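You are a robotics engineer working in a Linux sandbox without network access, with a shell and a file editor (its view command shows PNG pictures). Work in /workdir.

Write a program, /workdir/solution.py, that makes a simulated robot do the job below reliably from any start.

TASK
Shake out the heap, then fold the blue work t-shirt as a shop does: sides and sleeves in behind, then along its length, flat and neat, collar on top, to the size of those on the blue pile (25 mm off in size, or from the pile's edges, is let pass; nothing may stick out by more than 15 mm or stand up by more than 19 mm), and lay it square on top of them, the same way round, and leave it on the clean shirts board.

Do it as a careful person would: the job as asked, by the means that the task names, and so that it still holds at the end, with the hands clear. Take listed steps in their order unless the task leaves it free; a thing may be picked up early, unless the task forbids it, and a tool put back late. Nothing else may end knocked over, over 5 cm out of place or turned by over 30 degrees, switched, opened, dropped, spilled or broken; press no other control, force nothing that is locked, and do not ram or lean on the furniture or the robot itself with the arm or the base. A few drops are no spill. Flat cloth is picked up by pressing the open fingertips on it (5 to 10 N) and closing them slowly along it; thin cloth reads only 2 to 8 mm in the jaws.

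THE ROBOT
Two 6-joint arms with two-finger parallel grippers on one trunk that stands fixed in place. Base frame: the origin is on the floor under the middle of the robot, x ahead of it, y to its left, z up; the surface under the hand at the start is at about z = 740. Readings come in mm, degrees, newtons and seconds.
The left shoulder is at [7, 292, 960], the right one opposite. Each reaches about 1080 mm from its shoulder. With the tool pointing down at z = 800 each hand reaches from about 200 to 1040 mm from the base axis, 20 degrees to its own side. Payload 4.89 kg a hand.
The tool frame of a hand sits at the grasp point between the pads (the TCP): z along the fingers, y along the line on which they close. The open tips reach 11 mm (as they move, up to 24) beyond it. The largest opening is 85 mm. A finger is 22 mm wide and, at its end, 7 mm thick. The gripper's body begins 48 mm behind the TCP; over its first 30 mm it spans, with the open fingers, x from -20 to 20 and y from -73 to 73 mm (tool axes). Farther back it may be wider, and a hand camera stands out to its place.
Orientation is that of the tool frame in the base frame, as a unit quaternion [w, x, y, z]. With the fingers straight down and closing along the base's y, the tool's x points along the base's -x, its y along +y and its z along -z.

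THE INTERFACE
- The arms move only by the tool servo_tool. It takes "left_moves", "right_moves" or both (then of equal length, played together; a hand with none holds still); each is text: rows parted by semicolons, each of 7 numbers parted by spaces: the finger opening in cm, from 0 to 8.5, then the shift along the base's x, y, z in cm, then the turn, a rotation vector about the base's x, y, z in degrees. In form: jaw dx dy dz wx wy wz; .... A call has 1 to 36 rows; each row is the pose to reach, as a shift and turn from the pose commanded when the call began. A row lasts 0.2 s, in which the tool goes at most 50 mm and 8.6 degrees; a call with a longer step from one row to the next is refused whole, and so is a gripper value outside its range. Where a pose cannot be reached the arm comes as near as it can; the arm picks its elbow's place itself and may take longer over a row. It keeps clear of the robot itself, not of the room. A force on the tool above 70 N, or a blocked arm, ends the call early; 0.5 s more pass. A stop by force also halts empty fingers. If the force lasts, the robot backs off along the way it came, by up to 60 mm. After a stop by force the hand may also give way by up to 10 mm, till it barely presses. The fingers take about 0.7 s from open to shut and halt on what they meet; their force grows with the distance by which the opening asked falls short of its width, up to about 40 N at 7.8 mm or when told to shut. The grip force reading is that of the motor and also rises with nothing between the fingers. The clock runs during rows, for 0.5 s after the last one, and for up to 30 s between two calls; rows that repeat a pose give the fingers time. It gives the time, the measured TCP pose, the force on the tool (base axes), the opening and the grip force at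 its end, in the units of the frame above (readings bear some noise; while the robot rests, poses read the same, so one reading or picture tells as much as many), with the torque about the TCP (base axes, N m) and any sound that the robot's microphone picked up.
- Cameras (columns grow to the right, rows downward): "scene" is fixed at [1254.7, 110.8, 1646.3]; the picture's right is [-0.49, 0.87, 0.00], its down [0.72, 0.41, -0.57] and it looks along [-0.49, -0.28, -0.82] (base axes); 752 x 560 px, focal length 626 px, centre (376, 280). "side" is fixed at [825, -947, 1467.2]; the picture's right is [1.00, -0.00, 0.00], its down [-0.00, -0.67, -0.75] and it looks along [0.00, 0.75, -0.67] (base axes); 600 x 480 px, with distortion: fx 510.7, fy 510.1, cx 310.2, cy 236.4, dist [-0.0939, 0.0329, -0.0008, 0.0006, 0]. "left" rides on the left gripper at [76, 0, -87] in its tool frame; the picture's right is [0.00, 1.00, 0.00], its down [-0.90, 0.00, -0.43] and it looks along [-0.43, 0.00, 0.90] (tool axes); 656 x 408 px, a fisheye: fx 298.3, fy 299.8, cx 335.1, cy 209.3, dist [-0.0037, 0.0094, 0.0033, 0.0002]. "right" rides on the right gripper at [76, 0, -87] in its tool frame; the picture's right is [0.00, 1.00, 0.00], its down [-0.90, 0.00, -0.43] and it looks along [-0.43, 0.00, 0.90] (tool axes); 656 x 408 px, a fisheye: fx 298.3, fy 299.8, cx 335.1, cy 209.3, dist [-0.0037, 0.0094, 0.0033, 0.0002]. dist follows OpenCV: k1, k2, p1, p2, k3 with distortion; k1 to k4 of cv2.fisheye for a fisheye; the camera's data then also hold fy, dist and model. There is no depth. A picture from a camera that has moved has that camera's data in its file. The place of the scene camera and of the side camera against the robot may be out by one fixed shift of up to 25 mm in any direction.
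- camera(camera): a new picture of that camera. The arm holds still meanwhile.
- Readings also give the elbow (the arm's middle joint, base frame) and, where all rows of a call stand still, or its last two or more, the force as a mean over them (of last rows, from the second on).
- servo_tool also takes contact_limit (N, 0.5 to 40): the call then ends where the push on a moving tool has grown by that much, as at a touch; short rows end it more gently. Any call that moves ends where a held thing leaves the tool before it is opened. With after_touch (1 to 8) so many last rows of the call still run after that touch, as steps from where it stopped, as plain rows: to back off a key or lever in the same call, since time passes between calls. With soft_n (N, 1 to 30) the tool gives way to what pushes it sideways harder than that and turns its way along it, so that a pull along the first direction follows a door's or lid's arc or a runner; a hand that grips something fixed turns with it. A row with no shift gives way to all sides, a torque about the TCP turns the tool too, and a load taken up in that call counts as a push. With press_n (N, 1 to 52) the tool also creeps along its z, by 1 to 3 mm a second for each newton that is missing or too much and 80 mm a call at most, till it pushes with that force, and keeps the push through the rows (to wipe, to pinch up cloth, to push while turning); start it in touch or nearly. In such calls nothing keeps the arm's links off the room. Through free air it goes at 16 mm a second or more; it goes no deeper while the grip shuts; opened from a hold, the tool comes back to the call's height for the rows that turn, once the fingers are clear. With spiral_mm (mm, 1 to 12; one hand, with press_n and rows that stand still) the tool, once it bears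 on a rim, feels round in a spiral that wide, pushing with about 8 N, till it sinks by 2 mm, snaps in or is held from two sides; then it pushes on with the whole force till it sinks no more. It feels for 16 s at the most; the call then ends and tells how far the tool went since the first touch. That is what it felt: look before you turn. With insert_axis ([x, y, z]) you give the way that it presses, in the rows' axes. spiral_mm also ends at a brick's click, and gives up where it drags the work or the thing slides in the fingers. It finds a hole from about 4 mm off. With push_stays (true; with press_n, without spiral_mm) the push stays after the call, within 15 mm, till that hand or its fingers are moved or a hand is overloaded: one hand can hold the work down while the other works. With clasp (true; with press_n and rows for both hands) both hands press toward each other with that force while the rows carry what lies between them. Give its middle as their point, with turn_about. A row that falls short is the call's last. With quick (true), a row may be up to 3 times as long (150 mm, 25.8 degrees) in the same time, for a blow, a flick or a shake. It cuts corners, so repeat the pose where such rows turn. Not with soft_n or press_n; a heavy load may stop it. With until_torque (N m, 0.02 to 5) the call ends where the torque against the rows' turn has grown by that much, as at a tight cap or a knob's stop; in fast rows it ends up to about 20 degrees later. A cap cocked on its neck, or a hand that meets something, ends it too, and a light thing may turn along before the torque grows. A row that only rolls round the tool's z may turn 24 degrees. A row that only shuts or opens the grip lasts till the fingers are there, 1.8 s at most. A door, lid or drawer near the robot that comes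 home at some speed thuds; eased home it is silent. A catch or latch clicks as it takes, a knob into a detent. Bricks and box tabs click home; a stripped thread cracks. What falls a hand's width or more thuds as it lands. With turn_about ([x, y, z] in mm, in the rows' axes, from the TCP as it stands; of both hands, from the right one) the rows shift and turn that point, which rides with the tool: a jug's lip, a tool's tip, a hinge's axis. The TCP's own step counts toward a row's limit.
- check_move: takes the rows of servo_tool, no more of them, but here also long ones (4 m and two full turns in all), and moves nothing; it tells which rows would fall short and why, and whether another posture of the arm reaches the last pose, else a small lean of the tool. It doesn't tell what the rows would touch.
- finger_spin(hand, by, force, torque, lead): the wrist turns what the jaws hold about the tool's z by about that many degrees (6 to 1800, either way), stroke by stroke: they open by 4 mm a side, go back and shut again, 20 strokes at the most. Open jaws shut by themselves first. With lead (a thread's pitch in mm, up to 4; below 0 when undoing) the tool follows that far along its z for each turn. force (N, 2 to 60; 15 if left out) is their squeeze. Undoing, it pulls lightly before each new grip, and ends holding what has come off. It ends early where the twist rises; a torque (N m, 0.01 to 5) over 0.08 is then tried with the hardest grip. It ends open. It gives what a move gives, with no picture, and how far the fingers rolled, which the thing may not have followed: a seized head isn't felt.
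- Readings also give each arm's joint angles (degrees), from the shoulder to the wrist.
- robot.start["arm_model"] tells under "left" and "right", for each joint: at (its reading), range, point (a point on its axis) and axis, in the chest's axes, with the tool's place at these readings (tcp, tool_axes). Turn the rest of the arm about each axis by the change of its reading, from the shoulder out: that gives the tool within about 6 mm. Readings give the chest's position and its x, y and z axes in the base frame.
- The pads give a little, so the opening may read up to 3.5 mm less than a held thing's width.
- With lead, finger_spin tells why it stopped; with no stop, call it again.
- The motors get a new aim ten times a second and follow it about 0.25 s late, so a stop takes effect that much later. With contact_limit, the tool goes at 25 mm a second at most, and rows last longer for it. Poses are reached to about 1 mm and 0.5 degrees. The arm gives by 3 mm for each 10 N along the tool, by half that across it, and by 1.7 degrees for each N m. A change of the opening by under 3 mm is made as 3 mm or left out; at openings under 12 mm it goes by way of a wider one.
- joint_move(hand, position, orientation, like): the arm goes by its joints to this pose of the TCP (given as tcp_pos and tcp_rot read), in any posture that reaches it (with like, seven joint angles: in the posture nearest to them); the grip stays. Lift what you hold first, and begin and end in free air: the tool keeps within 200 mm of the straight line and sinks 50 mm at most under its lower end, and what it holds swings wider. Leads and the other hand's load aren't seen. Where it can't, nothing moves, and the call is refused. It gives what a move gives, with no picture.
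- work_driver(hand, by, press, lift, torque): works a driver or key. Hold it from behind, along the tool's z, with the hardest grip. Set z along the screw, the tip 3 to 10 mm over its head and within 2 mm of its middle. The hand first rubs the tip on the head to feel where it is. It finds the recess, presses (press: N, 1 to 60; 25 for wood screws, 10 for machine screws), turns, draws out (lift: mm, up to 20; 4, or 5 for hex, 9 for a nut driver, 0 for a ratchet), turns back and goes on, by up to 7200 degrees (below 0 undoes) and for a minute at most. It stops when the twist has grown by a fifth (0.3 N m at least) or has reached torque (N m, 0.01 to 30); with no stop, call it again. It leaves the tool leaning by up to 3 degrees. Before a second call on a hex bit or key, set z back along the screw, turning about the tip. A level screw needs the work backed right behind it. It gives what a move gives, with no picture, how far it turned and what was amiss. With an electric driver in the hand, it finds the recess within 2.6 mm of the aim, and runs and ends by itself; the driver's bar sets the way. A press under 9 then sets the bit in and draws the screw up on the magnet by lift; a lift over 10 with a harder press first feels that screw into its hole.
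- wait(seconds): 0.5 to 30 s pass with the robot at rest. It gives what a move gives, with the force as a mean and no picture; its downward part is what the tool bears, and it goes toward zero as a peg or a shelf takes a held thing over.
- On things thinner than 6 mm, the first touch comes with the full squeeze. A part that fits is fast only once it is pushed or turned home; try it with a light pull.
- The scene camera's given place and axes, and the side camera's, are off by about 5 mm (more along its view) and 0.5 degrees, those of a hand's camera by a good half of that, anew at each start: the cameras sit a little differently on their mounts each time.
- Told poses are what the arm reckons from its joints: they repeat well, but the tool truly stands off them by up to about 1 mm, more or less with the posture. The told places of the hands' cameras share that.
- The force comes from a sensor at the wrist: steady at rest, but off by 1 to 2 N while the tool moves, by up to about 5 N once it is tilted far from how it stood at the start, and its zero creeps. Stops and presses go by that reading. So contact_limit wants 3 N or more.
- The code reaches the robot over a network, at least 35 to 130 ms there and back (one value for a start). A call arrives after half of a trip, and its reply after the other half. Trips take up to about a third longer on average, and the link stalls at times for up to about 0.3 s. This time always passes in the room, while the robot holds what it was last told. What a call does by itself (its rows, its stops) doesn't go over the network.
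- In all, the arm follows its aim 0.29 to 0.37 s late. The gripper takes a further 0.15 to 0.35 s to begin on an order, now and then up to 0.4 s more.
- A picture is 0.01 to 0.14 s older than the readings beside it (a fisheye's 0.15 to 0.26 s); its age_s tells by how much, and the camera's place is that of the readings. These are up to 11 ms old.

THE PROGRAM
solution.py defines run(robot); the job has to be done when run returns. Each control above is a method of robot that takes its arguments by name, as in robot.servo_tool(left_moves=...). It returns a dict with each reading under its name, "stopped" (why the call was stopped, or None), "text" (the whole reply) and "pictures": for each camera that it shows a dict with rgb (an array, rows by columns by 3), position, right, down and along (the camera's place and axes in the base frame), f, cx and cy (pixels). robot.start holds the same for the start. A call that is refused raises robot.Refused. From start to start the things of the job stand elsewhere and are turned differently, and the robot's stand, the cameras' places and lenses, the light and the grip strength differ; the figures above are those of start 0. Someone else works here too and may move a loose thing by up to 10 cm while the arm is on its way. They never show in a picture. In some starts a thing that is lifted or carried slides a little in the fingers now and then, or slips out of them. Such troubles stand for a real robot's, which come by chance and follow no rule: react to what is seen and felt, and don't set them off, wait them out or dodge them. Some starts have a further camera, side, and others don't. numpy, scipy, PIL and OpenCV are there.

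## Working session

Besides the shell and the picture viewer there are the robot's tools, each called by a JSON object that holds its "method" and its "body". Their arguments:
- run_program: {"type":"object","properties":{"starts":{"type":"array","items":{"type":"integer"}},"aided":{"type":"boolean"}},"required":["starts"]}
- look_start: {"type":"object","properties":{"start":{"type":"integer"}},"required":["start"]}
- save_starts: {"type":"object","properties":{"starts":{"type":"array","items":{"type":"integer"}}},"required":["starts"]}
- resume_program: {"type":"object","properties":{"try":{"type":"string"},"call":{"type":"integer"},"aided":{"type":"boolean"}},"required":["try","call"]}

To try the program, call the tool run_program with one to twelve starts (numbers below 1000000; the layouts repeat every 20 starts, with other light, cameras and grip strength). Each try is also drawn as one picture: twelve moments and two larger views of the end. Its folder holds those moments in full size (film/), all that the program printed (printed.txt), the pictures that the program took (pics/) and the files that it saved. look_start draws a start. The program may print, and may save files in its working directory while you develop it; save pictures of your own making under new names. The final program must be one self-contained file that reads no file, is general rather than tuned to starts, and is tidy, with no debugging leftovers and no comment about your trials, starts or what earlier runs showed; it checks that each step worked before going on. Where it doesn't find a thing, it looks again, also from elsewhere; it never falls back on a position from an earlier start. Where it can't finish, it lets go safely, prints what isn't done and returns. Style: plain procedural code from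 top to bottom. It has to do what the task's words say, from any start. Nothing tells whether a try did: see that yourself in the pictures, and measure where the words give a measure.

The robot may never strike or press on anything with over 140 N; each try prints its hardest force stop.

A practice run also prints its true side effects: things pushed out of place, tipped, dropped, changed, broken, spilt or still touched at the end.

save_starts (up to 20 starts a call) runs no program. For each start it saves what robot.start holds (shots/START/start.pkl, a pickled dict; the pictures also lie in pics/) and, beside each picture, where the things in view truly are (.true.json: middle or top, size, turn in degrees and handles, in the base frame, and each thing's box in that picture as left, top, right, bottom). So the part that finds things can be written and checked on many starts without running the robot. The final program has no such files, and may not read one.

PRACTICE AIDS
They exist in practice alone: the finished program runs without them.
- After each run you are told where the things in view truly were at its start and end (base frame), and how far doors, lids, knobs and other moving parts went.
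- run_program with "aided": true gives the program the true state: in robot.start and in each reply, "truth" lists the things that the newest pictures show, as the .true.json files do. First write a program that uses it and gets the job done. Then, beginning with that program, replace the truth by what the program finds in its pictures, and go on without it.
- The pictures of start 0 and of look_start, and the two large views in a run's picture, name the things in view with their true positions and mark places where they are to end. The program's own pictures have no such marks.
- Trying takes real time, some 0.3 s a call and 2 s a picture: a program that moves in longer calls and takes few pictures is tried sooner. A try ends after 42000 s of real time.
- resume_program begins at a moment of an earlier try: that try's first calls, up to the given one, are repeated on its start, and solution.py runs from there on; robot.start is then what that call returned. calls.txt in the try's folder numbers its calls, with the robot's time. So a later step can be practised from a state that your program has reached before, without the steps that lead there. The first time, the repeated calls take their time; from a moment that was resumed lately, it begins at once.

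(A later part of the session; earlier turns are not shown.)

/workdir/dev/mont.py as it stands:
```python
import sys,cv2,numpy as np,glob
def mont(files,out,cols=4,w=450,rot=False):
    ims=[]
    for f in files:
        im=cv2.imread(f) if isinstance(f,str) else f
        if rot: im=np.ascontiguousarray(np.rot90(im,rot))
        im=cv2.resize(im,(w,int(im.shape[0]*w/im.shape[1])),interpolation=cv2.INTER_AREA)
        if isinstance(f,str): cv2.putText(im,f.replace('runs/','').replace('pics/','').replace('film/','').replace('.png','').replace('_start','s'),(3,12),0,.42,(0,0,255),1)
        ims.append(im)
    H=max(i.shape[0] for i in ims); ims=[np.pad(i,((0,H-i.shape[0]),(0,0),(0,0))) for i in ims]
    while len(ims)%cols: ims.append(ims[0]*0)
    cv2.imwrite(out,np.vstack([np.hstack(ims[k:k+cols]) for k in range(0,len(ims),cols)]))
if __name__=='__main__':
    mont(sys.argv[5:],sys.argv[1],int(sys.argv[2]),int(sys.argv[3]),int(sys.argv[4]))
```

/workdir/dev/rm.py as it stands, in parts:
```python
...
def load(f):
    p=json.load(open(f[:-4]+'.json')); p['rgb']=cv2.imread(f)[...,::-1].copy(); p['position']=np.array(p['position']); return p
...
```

View /workdir/v/d1.png

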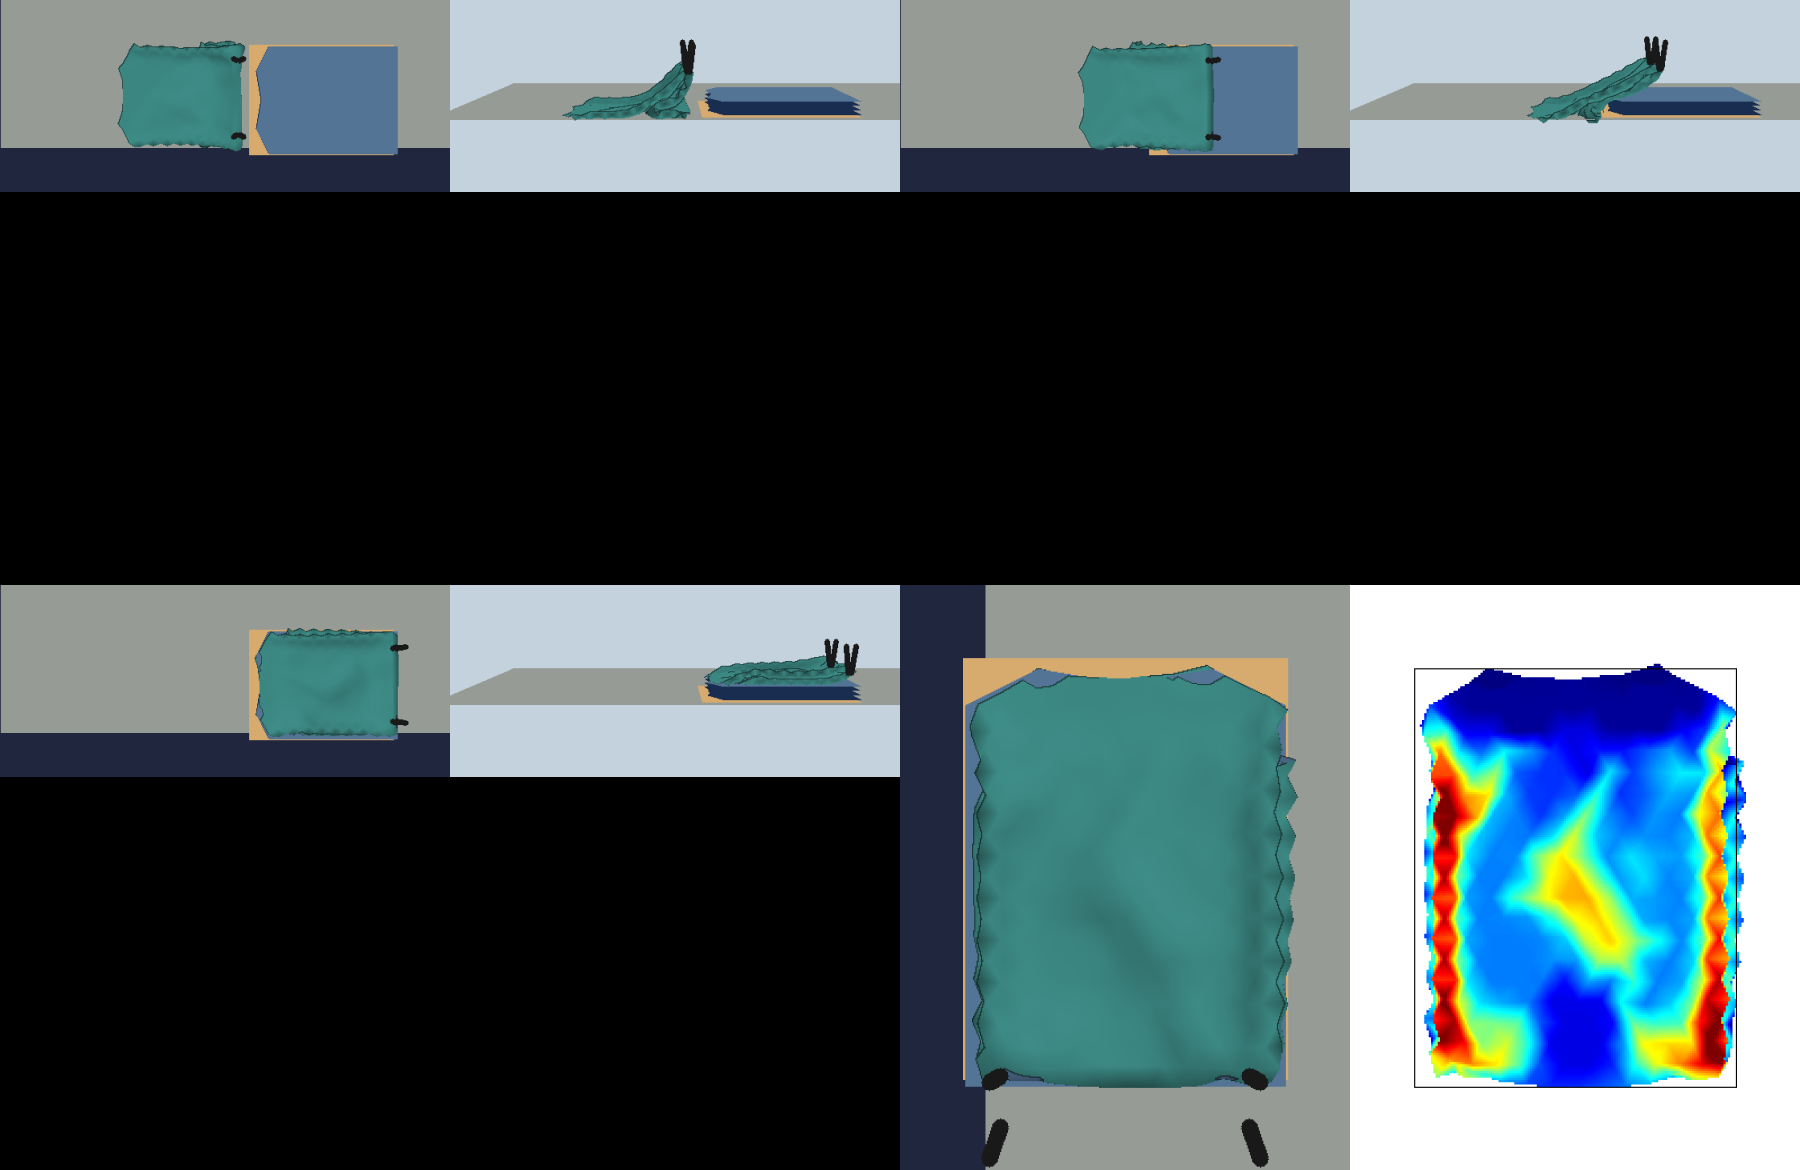

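```bash
cd /workdir; tail -32 runs/011_start115/log.txt | cut -c1-220; ls runs/011_start115/pics | tail -16 | tr '\n' ' '; tail -12 runs/011_start115/calls.txt | cut -c1-150
```

```text
 95 [ 7787s t=183.6] fold_sides>pinch>work_jaws {'press_n': 7} l:[755,632,3,-95,0,0] F[0.3,0.9,7.7] w3.2 g33 r:[719,10,3,88,0,0] F[-0.3,-0.1,7.8] w3.2 g33
 96 [ 7902s t=187.5] fold_sides>move {'quick': True} l:[684,617,526,-90,0,0] F[0.1,-0.7,-0.3] w3.2 g33 r:[684,-8,526,90,9,6] F[0.3,-0.2,-0.5] w3.2 g32
 97 photo scene
         T [[705,640,907],[688,628,1181],[667,78,1059],[734,106,786],[689,-30,1133]] 0.12 1279.0
 98 photo side
         T [[706,640,907],[688,629,1181],[667,78,1059],[733,106,786],[689,-30,1133]] 0.12 1279.0
 99 [ 8066s t=193.4] fold_sides>move  l:[627,618,16,-90,45,0] F[1.6,-0.4,-0.2] w2.4 g33 r:[627,-8,16,90,45,0] F[1.6,-1.0,-1.1] w3.2 g32
100 [ 8112s t=195.4] fold_sides>let_go  l:[595,618,48,-90,45,0] F[1.0,-0.3,-0.8] w24.5 g0 r:[596,-8,48,90,45,0] F[1.4,-1.2,-1.5] w24.0 g0
101 [ 8118s t=197.7] measure_strip>see_shirt>move {'quick': True} l:[604,459,440,0,20,0] F[0.2,0.3,0.1] w84.8 g0 r:[605,140,440,0,20,0] F[0.3,-0.3,-0.2] w84.8 g0
102 photo left
         T [[846,635,742],[706,634,743],[818,80,749],[728,113,741],[763,-30,742]] 0.52 766.0
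103 photo right
         T [[846,635,742],[706,634,743],[818,80,749],[728,113,741],[763,-30,742]] 0.52 766.0
      collar [759. -49.  90.] error 2.35
      strip near [144, 144, 142, 143, 140, 141, 143, 141, 142, 142, 142, 143, 143, 143, 144, 144, 144, 145, 145, 145, 133, 133, 134, 137, 137, 137, 140, 140, 141, 141, 144, 144, 147, 147, 148, 150, 151] far [-131, -133, 
104 photo scene
         T [[846,635,742],[706,634,743],[818,80,749],[728,113,741],[763,-30,742]] 0.52 766.0
105 photo side
         T [[846,635,742],[706,634,743],[818,80,749],[728,113,741],[763,-30,742]] 0.52 766.0
106 [ 8135s t=200.7] look_at_pile>over_pile>move {'quick': True} l:[605,401,440,0,20,0] F[0.3,0.0,-0.1] w84.8 g0 r:[836,-337,400,90,0,0] F[-1.0,-1.0,1.4] w84.8 g0
107 photo right
         T [[846,635,742],[706,634,743],[818,80,749],[728,113,741],[763,-30,742]] 0.52 766.0
      pile 38.771608580872815 [ 855.2 -351.3] 11.1 371 284
      shift [ 731. -236.] 4 105 {'left': 0.0, 'right': 0.0}
108 [ 8147s t=204.0] bring_board>shift_board>move {'quick': True} l:[718,-199,60,-79,1,-7] F[0.4,0.0,0.8] w0.0 g24 r:[786,-544,60,101,-1,7] F[-0.3,-0.7,0.5] w0.0 g25
109 [ 8156s t=207.0] bring_board>shift_board {'contact_limit': 8} l:[717,-199,2,-79,1,-7] F[0.0,-0.3,0.3] w0.0 g25 r:[786,-544,2,101,-1,7] F[0.2,-0.3,0.7] w0.0 g26
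110 [ 8166s t=209.6] bring_board>shift_board {'press_n': 13, 'clasp': True} l:[721,-214,3,-79,1,-6] F[-4.6,13.5,2.4] w0.0 g23 r:[784,-529,3,101,-1,6] F[3.8,-13.0,0.4] w0.0 g22
111 [ 8183s t=212.5] bring_board>shift_board {'turn_about': [71.32746168756648, 180.20530927096655, 0.0]} l:[614,-84,2,-86,0,-6] F[-2.3,10.6,3.9] w0.0 g23 r:[637,-405,3,94,0,6] F[1.3,-15.0,1.3] w0.0 g23
112 [ 8189s t=214.1] bring_board>shift_board>move  l:[613,-73,152,-86,0,-7] F[-0.4,-0.4,0.2] w0.0 g24 r:[637,-414,152,94,0,7] F[-1.0,-0.4,-0.2] w0.0 g26
113 [ 8196s t=216.9] look_at_pile>over_pile>move {'quick': True} l:[605,400,440,0,20,0] F[0.5,0.4,0.0] w85.2 g0 r:[711,-226,400,90,0,0] F[-0.4,-1.5,1.3] w84.8 g0
      time limit
      end 12:17:07 cpu 6.8
116_right.json 116_right.png 121_scene.json 121_scene.png 122_side.json 122_side.png 127_left.json 127_left.png 128_right.json 128_right.png 129_scene.json 129_scene.png 130_side.json 130_side.png 132_right.json 132_right.png 102 197.7 s camera
103 197.8 s camera
104 198.0 s camera
105 198.0 s camera
106 200.7 s servo_tool
107 200.7 s camera
108 204.0 s servo_tool
109 207.0 s servo_tool
110 209.6 s servo_tool
111 212.5 s servo_tool
112 214.1 s servo_tool
113 216.9 s servo_tool
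```

```bash
cd /workdir; P=runs/011_start115/pics; python3 - <<'EOF'
import cv2,numpy as np
P='/workdir/runs/011_start115/pics/'
def e(n,box=None,s=2):
    im=cv2.imread(P+n+'.png')
    if box: im=im[box[1]:box[3],box[0]:box[2]]
    im=np.clip((im/255.)**.8*330-30,0,255).astype(np.uint8)
    return cv2.resize(im,None,fx=s,fy=s,interpolation=cv2.INTER_CUBIC)
import sys; sys.path.insert(0,'/workdir/dev'); from mont import mont
mont([e('127_left'),e('128_right'),e('129_scene'),e('130_side')],'/workdir/v/a.png',2,950)
EOF
```

```text
(no output)
```

View /workdir/v/a.png

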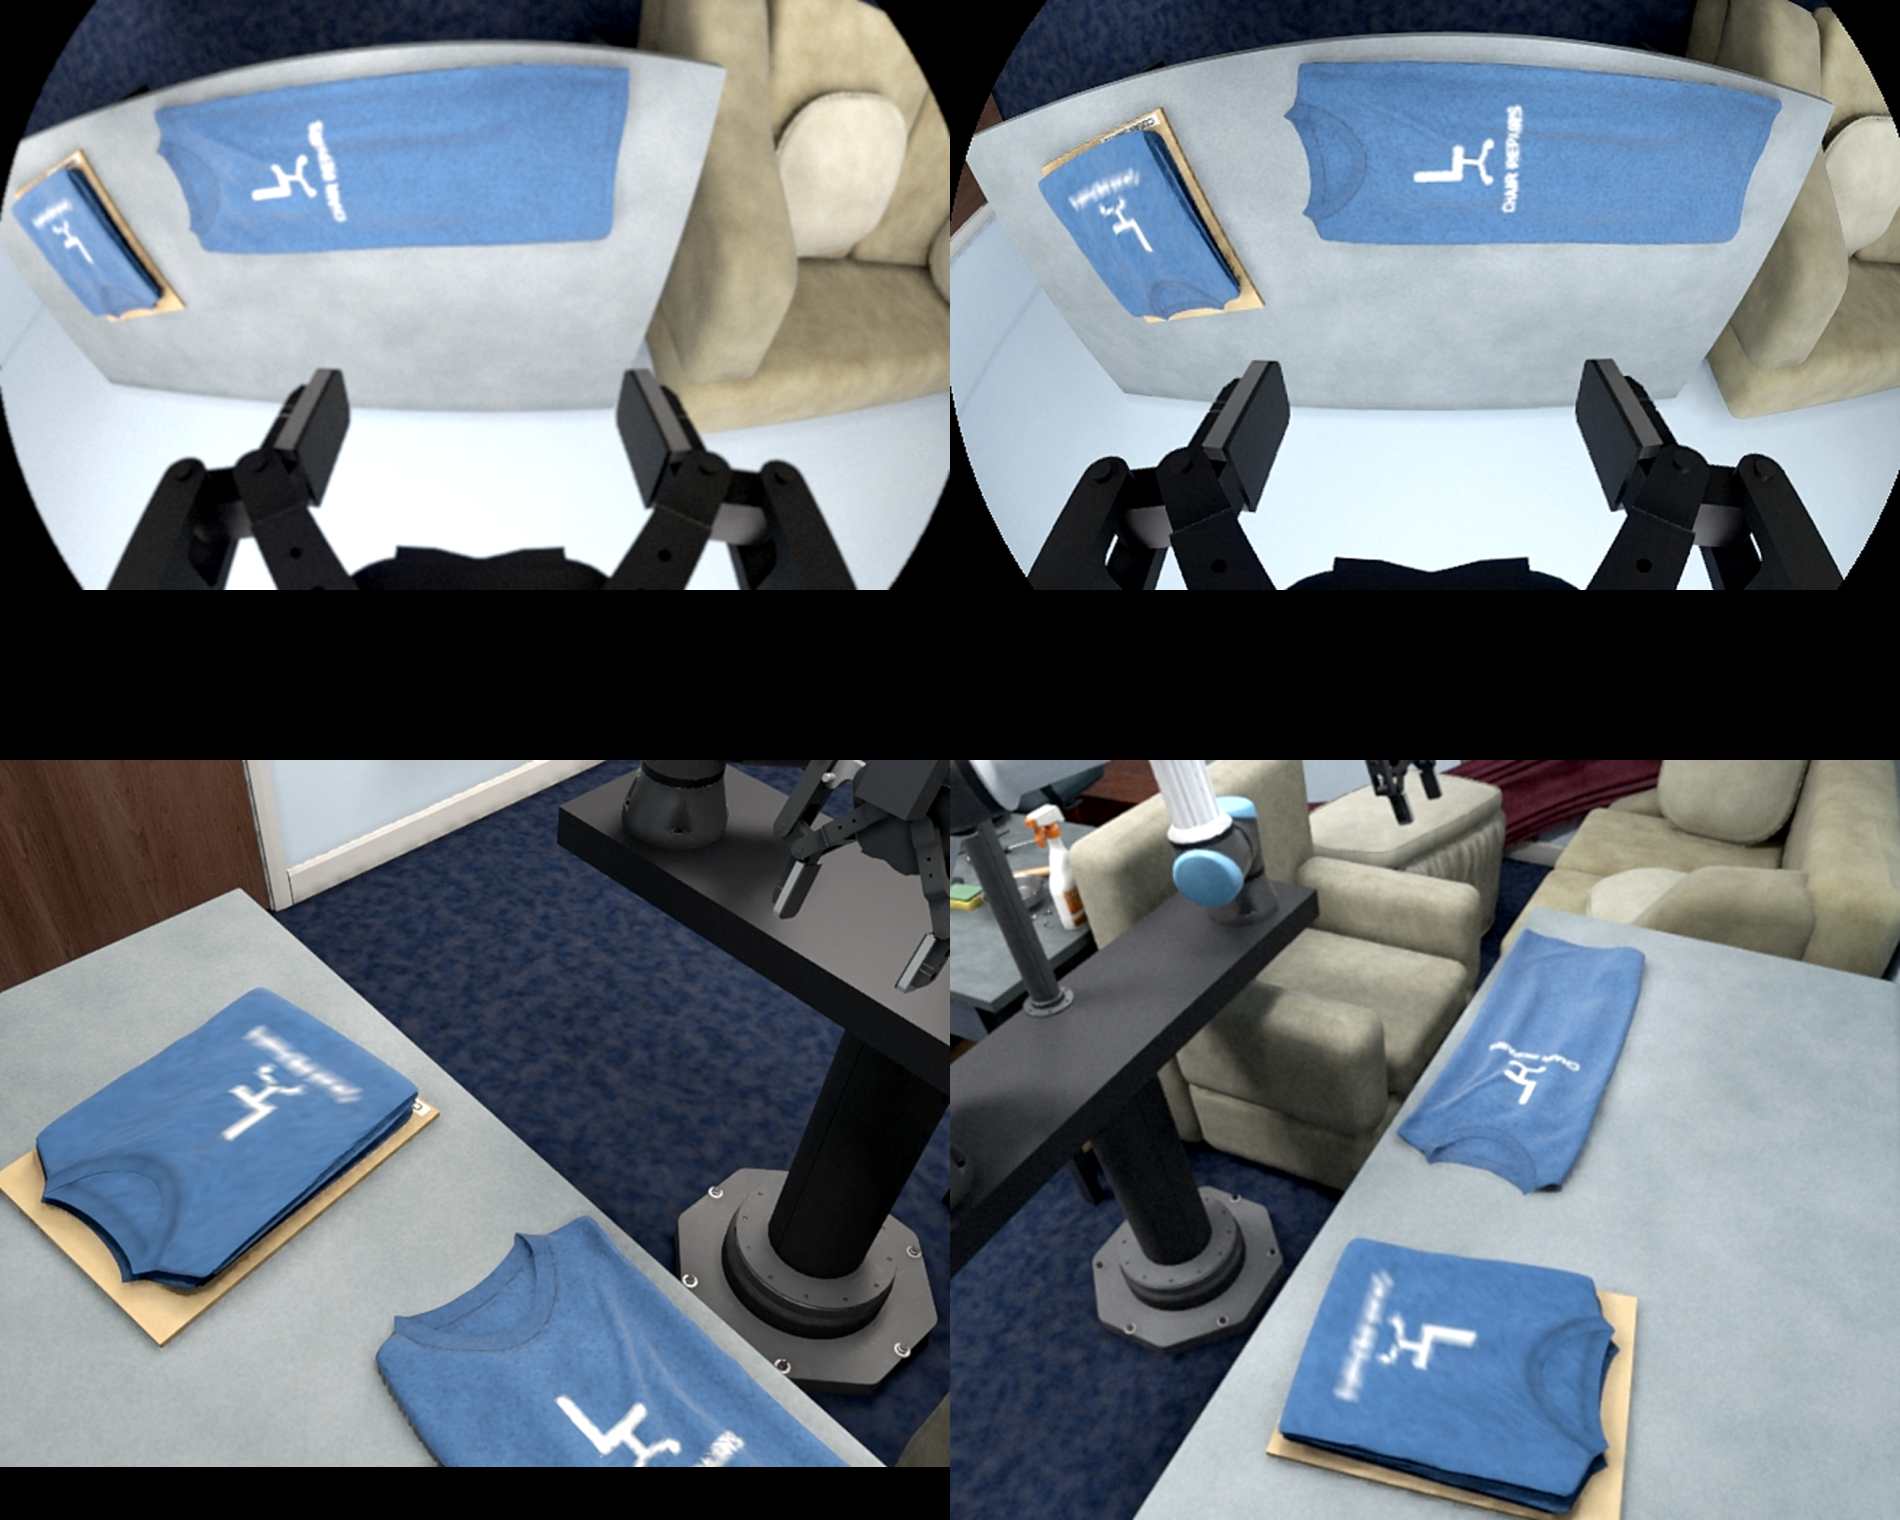

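```bash
cd /workdir; for s in 109 118 119 115; do echo == $s; grep -E -B0 "length|end \[|SETBACK|collar|  T |work_jaws" runs/011_start$s/log.txt | awk '/  T /{t=$0; next} /end \[/{print t; print; next} {print}' | sed -E 's/F\[[^]]*\]//g; s/ +/ /g' | cut -c1-170 | head -42; done
```

```text
== 109
--
--
--
--
--
 11 [ 246s t=15.1] shake_out>grab_heap>work_jaws l:[818,73,75,-25,0,0] w4.7 g41 r:[610,-380,440,0,20,0] w85.2 g0
--
--
--
--
--
 T [[585,70,1195],[633,23,1229],[737,112,1067],[582,150,1073],[684,149,1104]] 0.09 1500.0
 end [ 680. 80. 1064.] share 0.96
--
 25 [ 1374s t=34.7] take_diagonal>take_lowest>work_jaws l:[650,100,730,-45,29,-16] w4.7 g41 r:[697,92,349,35,74,52] w5.6 g27
 length 384
--
--
--
--
--
--
--
 T [[667,-64,1012],[720,-48,1128],[673,-154,1601],[703,-125,1413],[674,-102,1628]] 0.06 1711.0
 end [ 644. -70. 1016.] share 0.93
--
 44 [ 2924s t=64.9] take_diagonal>take_lowest>work_jaws l:[660,-82,300,-35,74,-51] w4.0 g41 r:[650,-100,930,45,60,32] w5.6 g26
 length 630
--
--
--
--
--
--
--
 T [[650,117,1637],[695,155,1440],[647,97,1043],[725,91,1179],[603,49,1057]] 0.05 1710.0
 end [ 647. 56. 1026.] share 0.9
--
 63 [ 4323s t=92.9] take_diagonal>take_lowest>work_jaws l:[650,100,930,-45,60,-32] w4.0 g41 r:[663,68,311,35,74,52] w4.7 g41
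 length 620
--
--
== 118
--
--
--
--
--
 11 [ 340s t=16.1] shake_out>grab_heap>work_jaws l:[822,74,76,-24,0,0] w4.4 g34 r:[613,-380,440,0,20,0] w85.2 g0
--
--
--
--
--
 T [[585,70,1184],[631,38,1218],[745,117,1064],[579,132,1074],[681,150,1106]] 0.09 1499.0
 end [ 731. 105. 1068.] share 1.04
--
 25 [ 1455s t=35.1] take_diagonal>take_lowest>work_jaws l:[653,100,730,-45,29,-15] w4.4 g34 r:[748,117,352,35,74,52] w4.8 g34
 length 390
--
--
--
--
--
 T [[679,-99,996],[714,-25,1161],[677,-134,1628],[693,-152,1404],[695,-94,1635]] 0.06 1707.0
 end [677. -89. 997.] share 0.98
--
 40 [ 2669s t=61.3] take_diagonal>take_lowest>work_jaws l:[694,-101,280,-35,74,-52] w2.8 g12 r:[653,-100,930,45,61,32] w4.8 g34
 length 651
--
--
--
--
--
 T [[641,113,1653],[601,125,1356],[674,101,987],[593,119,1172],[635,109,1028]] 0.07 1706.0
 end [668. 69. 991.] share 0.93
--
 55 [ 3681s t=85.2] take_diagonal>take_lowest>work_jaws l:[652,100,930,-45,60,-33] w2.8 g12 r:[684,81,276,35,74,52] w5.2 g34
 length 655
--
--
--
--
--
--
== 119
--
--
--
--
--
 11 [ 356s t=17.8] shake_out>grab_heap>work_jaws l:[814,76,75,-25,0,0] w4.8 g26 r:[605,-380,440,0,20,0] w85.2 g0
--
--
--
--
--
 T [[576,64,1195],[631,20,1218],[732,106,1062],[575,139,1077],[680,152,1108]] 0.09 1499.0
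 end [ 719. 101. 1062.] share 1.03
--
 25 [ 1601s t=40.1] take_diagonal>take_lowest>work_jaws l:[645,100,730,-45,28,-15] w4.8 g25 r:[736,112,345,35,74,51] w6.8 g15
 length 395
--
--
--
--
--
--
--
 T [[633,-99,1042],[686,-21,1189],[646,-98,1632],[681,-129,1447],[657,-83,1658]] 0.06 1720.0
 end [ 609. -86. 1042.] share 0.97
--
 44 [ 3233s t=69.1] take_diagonal>take_lowest>work_jaws l:[626,-98,327,-35,74,-51] w3.6 g26 r:[645,-100,930,45,59,32] w6.8 g15
 length 604
--
--
--
--
--
 T [[656,111,1643],[727,165,1368],[709,116,1006],[663,153,1169],[625,60,1046]] 0.06 1704.0
 end [ 691. 93. 1002.] share 0.99
--
 59 [ 4435s t=94.1] take_diagonal>take_lowest>work_jaws l:[645,100,930,-45,59,-33] w3.6 g26 r:[708,105,286,35,74,52] w7.6 g17
 length 647
--
--
--
--
== 115
--
--
--
--
--
 11 [ 333s t=16.0] shake_out>grab_heap>work_jaws l:[815,76,75,-25,0,0] w4.4 g33 r:[605,-381,440,0,20,0] w85.2 g0
--
--
--
--
--
 T [[576,59,1192],[616,30,1222],[733,121,1067],[571,127,1073],[679,150,1104]] 0.09 1500.0
 end [ 652. 70. 1060.] share 0.93
--
 25 [ 1379s t=34.9] take_diagonal>take_lowest>work_jaws l:[646,101,730,-45,28,-15] w4.4 g33 r:[669,82,343,35,74,51] w2.0 g32
 length 388
--
--
--
--
--
 T [[607,-72,908],[708,-85,1081],[609,-134,1574],[622,-111,1167],[603,-88,1543]] 0.06 1690.0
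 end [621. -67. 917.] share 0.93
--
 40 [ 2312s t=59.3] take_diagonal>take_lowest>work_jaws l:[637,-78,200,-35,74,-51] w3.2 g33 r:[645,-100,930,45,59,33] w2.0 g32
 length 730
--
--
 collar [870. -52. 52.] error 3.02
--
 49 [ 3290s t=81.8] shake_out>pinch>work_jaws {'press_n': 7} l:[989,610,47,-90,8,2] w3.2 g32 r:[673,266,3,48,1,1] w4.1 g20
--
--
--
--
--
 T [[648,-174,1157],[688,1,923],[660,-163,1001],[631,-112,1660],[604,-86,1328]] 0.09 1692.0
 end [685. -9. 931.] share 0.74
--
 64 [ 4445s t=105.7] take_diagonal>take_lowest>work_jaws l:[701,-20,214,-35,74,-52] w2.4 g33 r:[645,-100,930,45,59,33] w4.1 g20
 length 722
--
```

```bash
cd /workdir; python3 - <<'EOF'
import json,glob
for k in range(20):
    th={}
    for f in glob.glob(f'/workdir/shots/{k}/pics/*.true.json'):
        for t in json.load(open(f))['things']: th[t['name']]=t
    s=th['blue work t-shirt']; b=th.get('clean shirts board'); p=th.get('folded work t-shirt')
    print(k,s['centre'],s['neck'],s['own_corners'],b and (b['top'],b['yaw']))
EOF
```

```text
0 [823.0, 37.0, 784.0] [714.0, 69.0, 744.0] [[917.0, 45.0, 743.0], [813.0, 19.0, 742.0], [904.0, 162.0, 752.0], [892.0, -22.0, 741.0]] ([945.0, -379.0, 781.0], -76.0)
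1 [807.0, 83.0, 784.0] [916.0, 51.0, 744.0] [[713.0, 75.0, 743.0], [817.0, 101.0, 742.0], [726.0, -42.0, 752.0], [738.0, 142.0, 741.0]] ([890.0, -368.0, 781.0], -105.0)Traceback (most recent call last):
  File "<stdin>", line 7, in <module>
KeyError: 'top'
```

```bash
cd /workdir; python3 - <<'EOF'
import json,glob
for k in range(20):
    th={}
    for f in glob.glob(f'/workdir/shots/{k}/pics/*.true.json'):
        for t in json.load(open(f))['things']: th[t['name']]=t
    s=th['blue work t-shirt']; b=th.get('clean shirts board'); p=th.get('folded work t-shirt')
    print(k,'AB'[int(s['centre'][1]>60)],s['centre'],p and (p['centre'],p['yaw']),end=' | ' if k%2==0 else '\n')
EOF
python3 dev/mont.py v/a.png 5 380 0 runs/011_start109/pics/0{20,25,27}_right.png $(ls runs/011_start109/pics/0[3-5]*_left.png | sed -n '1p;3p;$p' ) $(ls runs/011_start109/pics/0[6-7]*_right.png | sed -n '1p;3p;5p;$p') runs/011_start109/film/0[2-6]*.png; ls runs/011_start109/pics | grep png | tr '\n' ' '
```

```text
0 A [823.0, 37.0, 784.0] ([936.0, -378.0, 778.0], -74.0) | 1 B [807.0, 83.0, 784.0] None
2 A [823.0, 37.0, 784.0] ([904.0, -385.0, 758.0], -76.0) | 3 A [823.0, 37.0, 784.0] None
4 A [823.0, 37.0, 784.0] None | 5 B [807.0, 83.0, 784.0] ([906.0, -349.0, 758.0], -77.0)
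6 B [807.0, 83.0, 784.0] None | 7 B [807.0, 83.0, 784.0] None
8 B [807.0, 83.0, 784.0] ([866.0, -422.0, 758.0], -81.0) | 9 B [807.0, 83.0, 784.0] ([912.0, -432.0, 778.0], -100.0)
10 A [823.0, 37.0, 784.0] None | 11 A [823.0, 37.0, 784.0] ([873.0, -340.0, 758.0], -90.0)
12 A [823.0, 37.0, 784.0] None | 13 A [823.0, 37.0, 784.0] ([880.0, -442.0, 778.0], -98.0)
14 A [823.0, 37.0, 784.0] ([883.0, -426.0, 758.0], -106.0) | 15 B [807.0, 83.0, 784.0] ([851.0, -344.0, 778.0], -80.0)
16 A [823.0, 37.0, 784.0] ([872.0, -343.0, 758.0], -102.0) | 17 A [823.0, 37.0, 784.0] None
18 B [807.0, 83.0, 784.0] ([917.0, -356.0, 758.0], -93.0) | 19 B [807.0, 83.0, 784.0] ([901.0, -391.0, 758.0], -106.0)
000_left.png 000_right.png 000_scene.png 000_side.png 002_right.png 004_right.png 007_right.png 009_left.png 010_right.png 019_right.png 022_right.png 024_right.png 026_right.png 028_right.png 038_left.png 040_left.png 043_left.png 045_left.png 047_left.png 049_left.png 052_left.png 062_right.png 064_right.png 067_right.png 069_right.png 071_right.png 073_right.png 076_right.png 085_left.png 087_left.png 089_left.png 092_left.png 094_left.png 107_left.png 108_right.png 120_right.png 122_right.png 124_right.png 126_right.png 128_right.png 130_right.png 133_right.png 141_left.png 143_left.png 146_left.png 148_left.png 150_left.png 158_right.png 161_right.png [ WARN:0@0.008] global loadsave.cpp:275 findDecoder imread_('runs/011_start109/pics/020_right.png'): can't open/read file: check file path/integrity
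Traceback (most recent call last):
  File "/workdir/dev/mont.py", line 14, in <module>
    mont(sys.argv[5:],sys.argv[1],int(sys.argv[2]),int(sys.argv[3]),int(sys.argv[4]))
    ~~~~^^^^^^^^^^^^^^^^^^^^^^^^^^^^^^^^^^^^^^^^^^^^^^^^^^^^^^^^^^^^^^^^^^^^^^^^^^^^^
  File "/workdir/dev/mont.py", line 7, in mont
    im=cv2.resize(im,(w,int(im.shape[0]*w/im.shape[1])),interpolation=cv2.INTER_AREA)
                            ^^^^^^^^
AttributeError: 'NoneType' object has no attribute 'shape'
```

View /workdir/v/a.png

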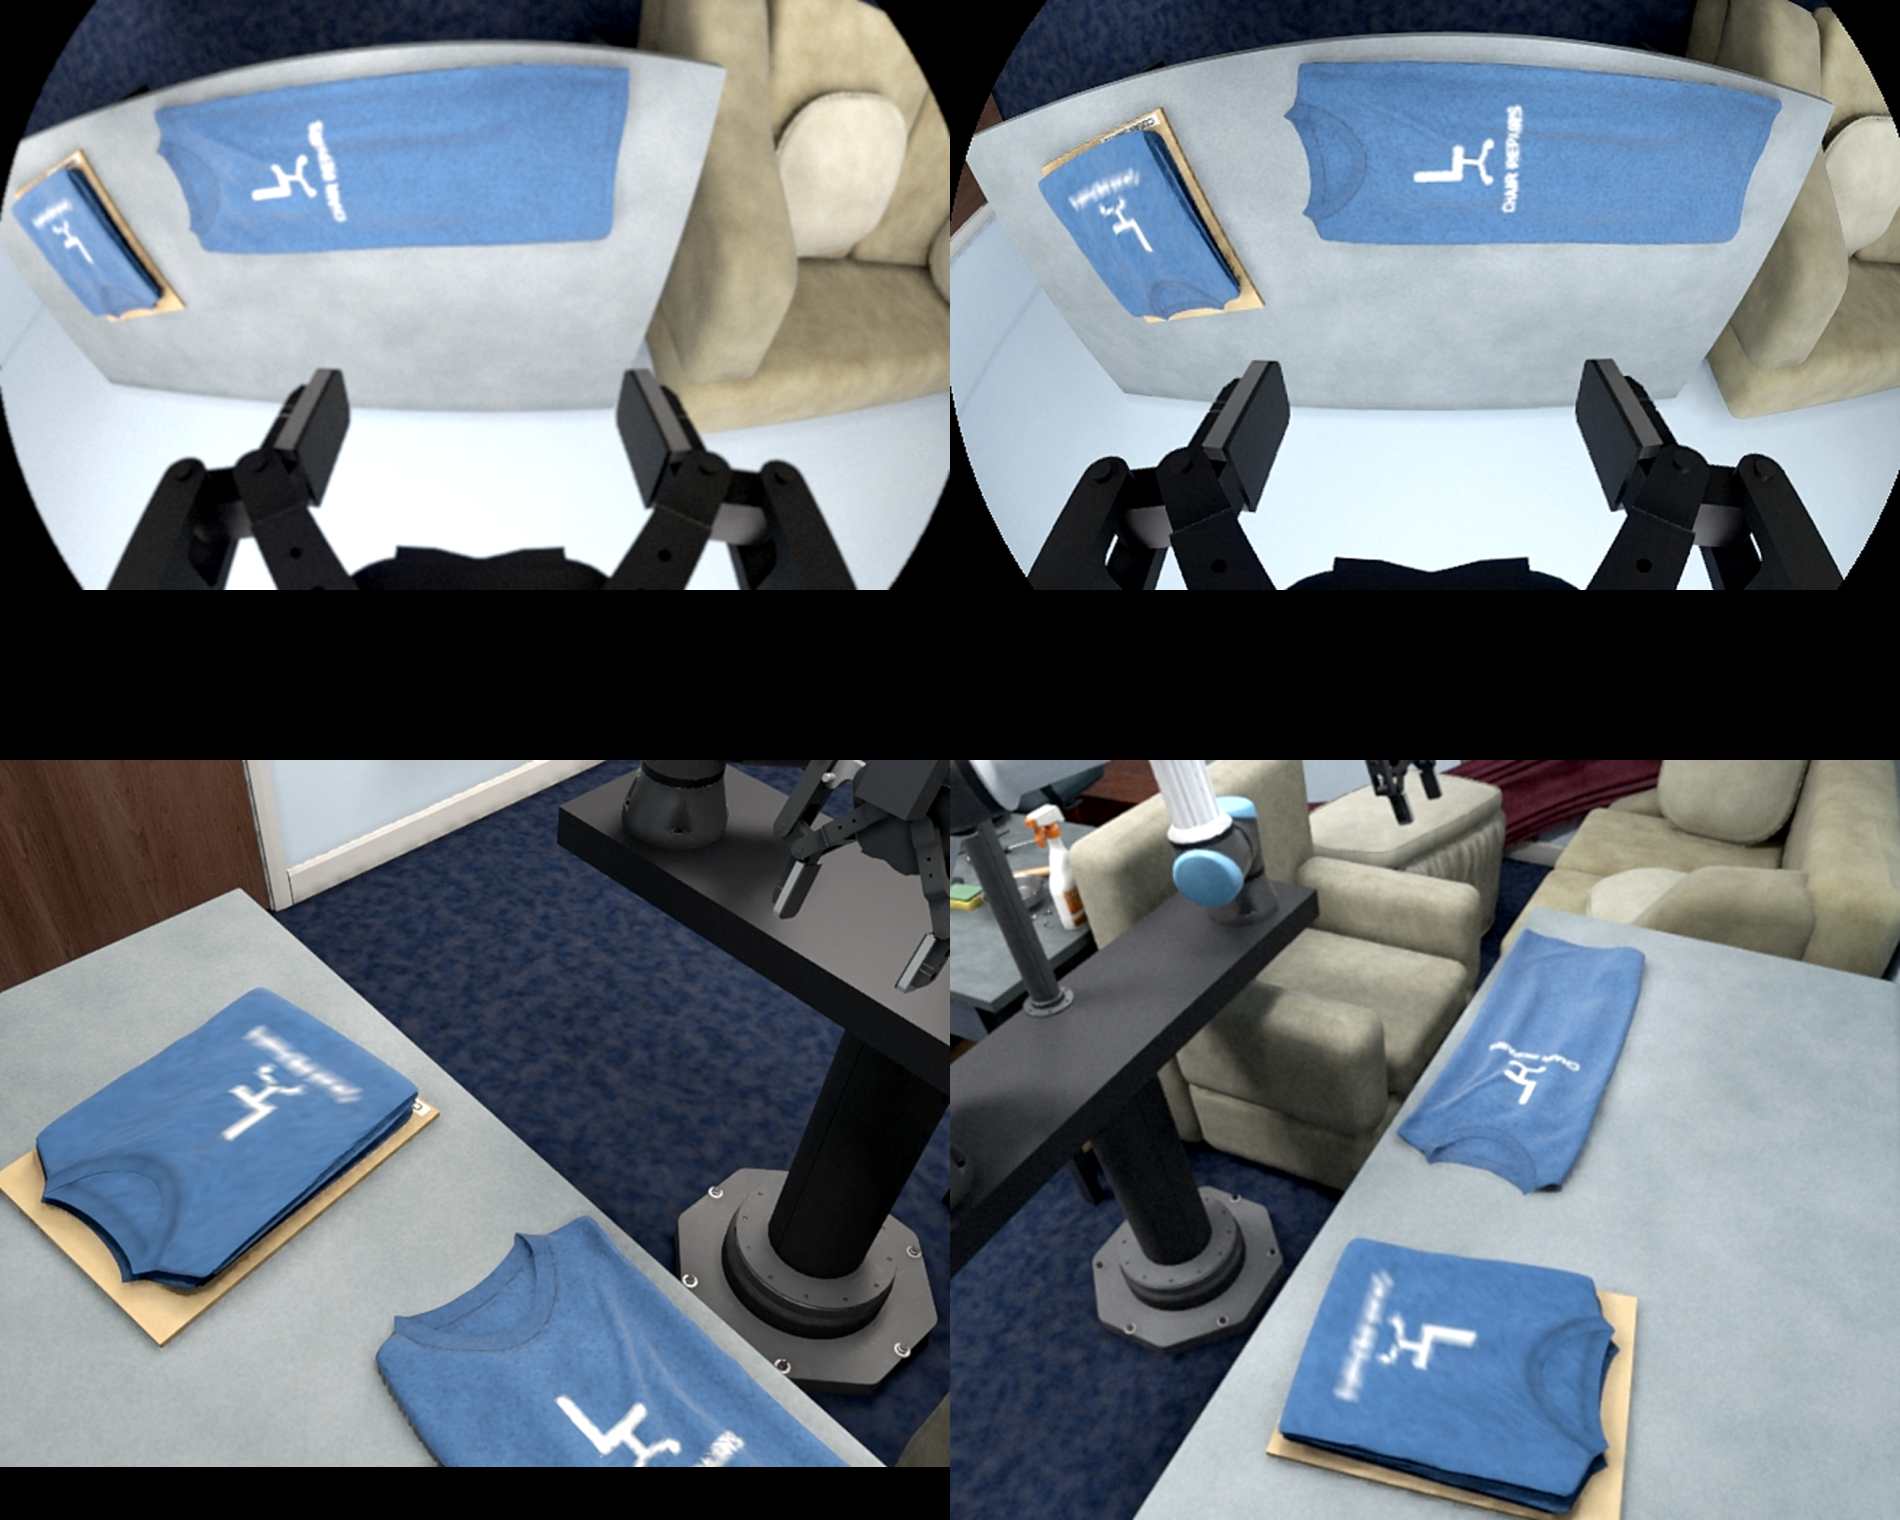

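```bash
cd /workdir; for s in 100 103 104 112 113 114 116 117; do echo == $s; grep -E "length|end \[|SETBACK|  T |take_lowest>work_jaws" runs/011_start$s/log.txt | awk '/  T /{t=$0; next} /end \[/{print t, $0; next} /work_jaws/{next} {print}' | sed -E 's/F\[[^]]*\]//g; s/ +/ /g' | cut -c1-170 | head -4; done; P=runs/011_start109/pics; Q=runs/011_start118/pics;  python3 dev/mont.py v/a.png 4 480 1 $P/022_right.png $P/028_right.png $P/043_left.png $P/052_left.png $P/067_right.png $P/076_right.png runs/011_start100/pics/039_left.png runs/011_start100/pics/048_left.png; python3 dev/mont.py v/b.png 4 480 0 runs/011_start109/film/0[1-8]*.png
```

```text
== 100
 T [[757,50,1252],[735,135,1166],[600,100,1031],[669,19,1106],[647,85,1113]] 0.09 1500.0 end [ 614. 110. 1039.] share 1.01
 length 408
 T [[595,-53,932],[699,-140,1172],[621,-134,1662],[642,-132,1031],[742,-73,1370]] 0.07 1708.0 end [596. -52. 941.] share 0.91
 length 708
== 103
 T [[743,46,1233],[685,143,1147],[605,122,1035],[661,20,1108],[625,102,1120]] 0.08 1502.0 end [ 617. 120. 1041.] share 1.03
 length 407
 T [[566,-51,936],[716,-131,1173],[626,-130,1660],[629,-145,1028],[733,-40,1367]] 0.06 1705.0 end [578. -48. 944.] share 0.91
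 length 706
== 104
 T [[757,60,1271],[728,149,1219],[613,120,1027],[641,13,1112],[628,103,1116]] 0.09 1503.0 end [ 617. 125. 1035.] share 1.04
 length 413
 T [[599,-28,936],[678,-164,1165],[626,-128,1656],[632,-133,1030],[749,-61,1366]] 0.06 1704.0 end [602. -31. 938.] share 0.87
 length 711
== 112
 T [[744,47,1231],[695,144,1150],[607,121,1035],[666,19,1104],[627,93,1115]] 0.08 1502.0 end [ 618. 124. 1037.] share 1.04
 length 410
 T [[575,-59,930],[711,-141,1168],[626,-127,1662],[624,-137,1026],[751,-66,1366]] 0.07 1706.0 end [579. -51. 934.] share 0.91
 length 716
== 113
 T [[756,56,1265],[730,153,1220],[612,114,1029],[647,6,1115],[645,87,1114]] 0.09 1504.0 end [ 620. 118. 1037.] share 1.03
 length 411
 T [[593,-62,928],[716,-140,1169],[626,-127,1654],[639,-143,1035],[753,-41,1369]] 0.06 1703.0 end [604. -62. 931.] share 0.92
 length 716
== 114
 T [[746,54,1231],[686,146,1147],[598,107,1035],[679,25,1108],[633,95,1118]] 0.08 1500.0 end [ 611. 112. 1042.] share 1.02
 length 405
 T [[556,-82,935],[700,-162,1172],[624,-130,1660],[619,-140,1033],[736,-75,1367]] 0.07 1707.0 end [569. -81. 944.] share 0.96
 length 706
== 116
 T [[754,67,1268],[725,158,1218],[600,110,1029],[647,6,1114],[633,84,1114]] 0.09 1503.0 end [ 605. 111. 1037.] share 1.01
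 length 410
 T [[558,-70,934],[605,-174,1171],[626,-128,1652],[624,-112,1027],[706,-160,1359]] 0.08 1704.0 end [567. -65. 944.] share 0.94
 length 706
== 117
 T [[741,47,1234],[688,142,1148],[596,113,1035],[667,22,1107],[628,100,1118]] 0.08 1501.0 end [ 609. 111. 1043.] share 1.01
 length 405
 T [[557,-77,933],[690,-163,1170],[625,-132,1659],[618,-133,1030],[738,-71,1364]] 0.07 1704.0 end [567. -73. 937.] share 0.95
 length 712
```

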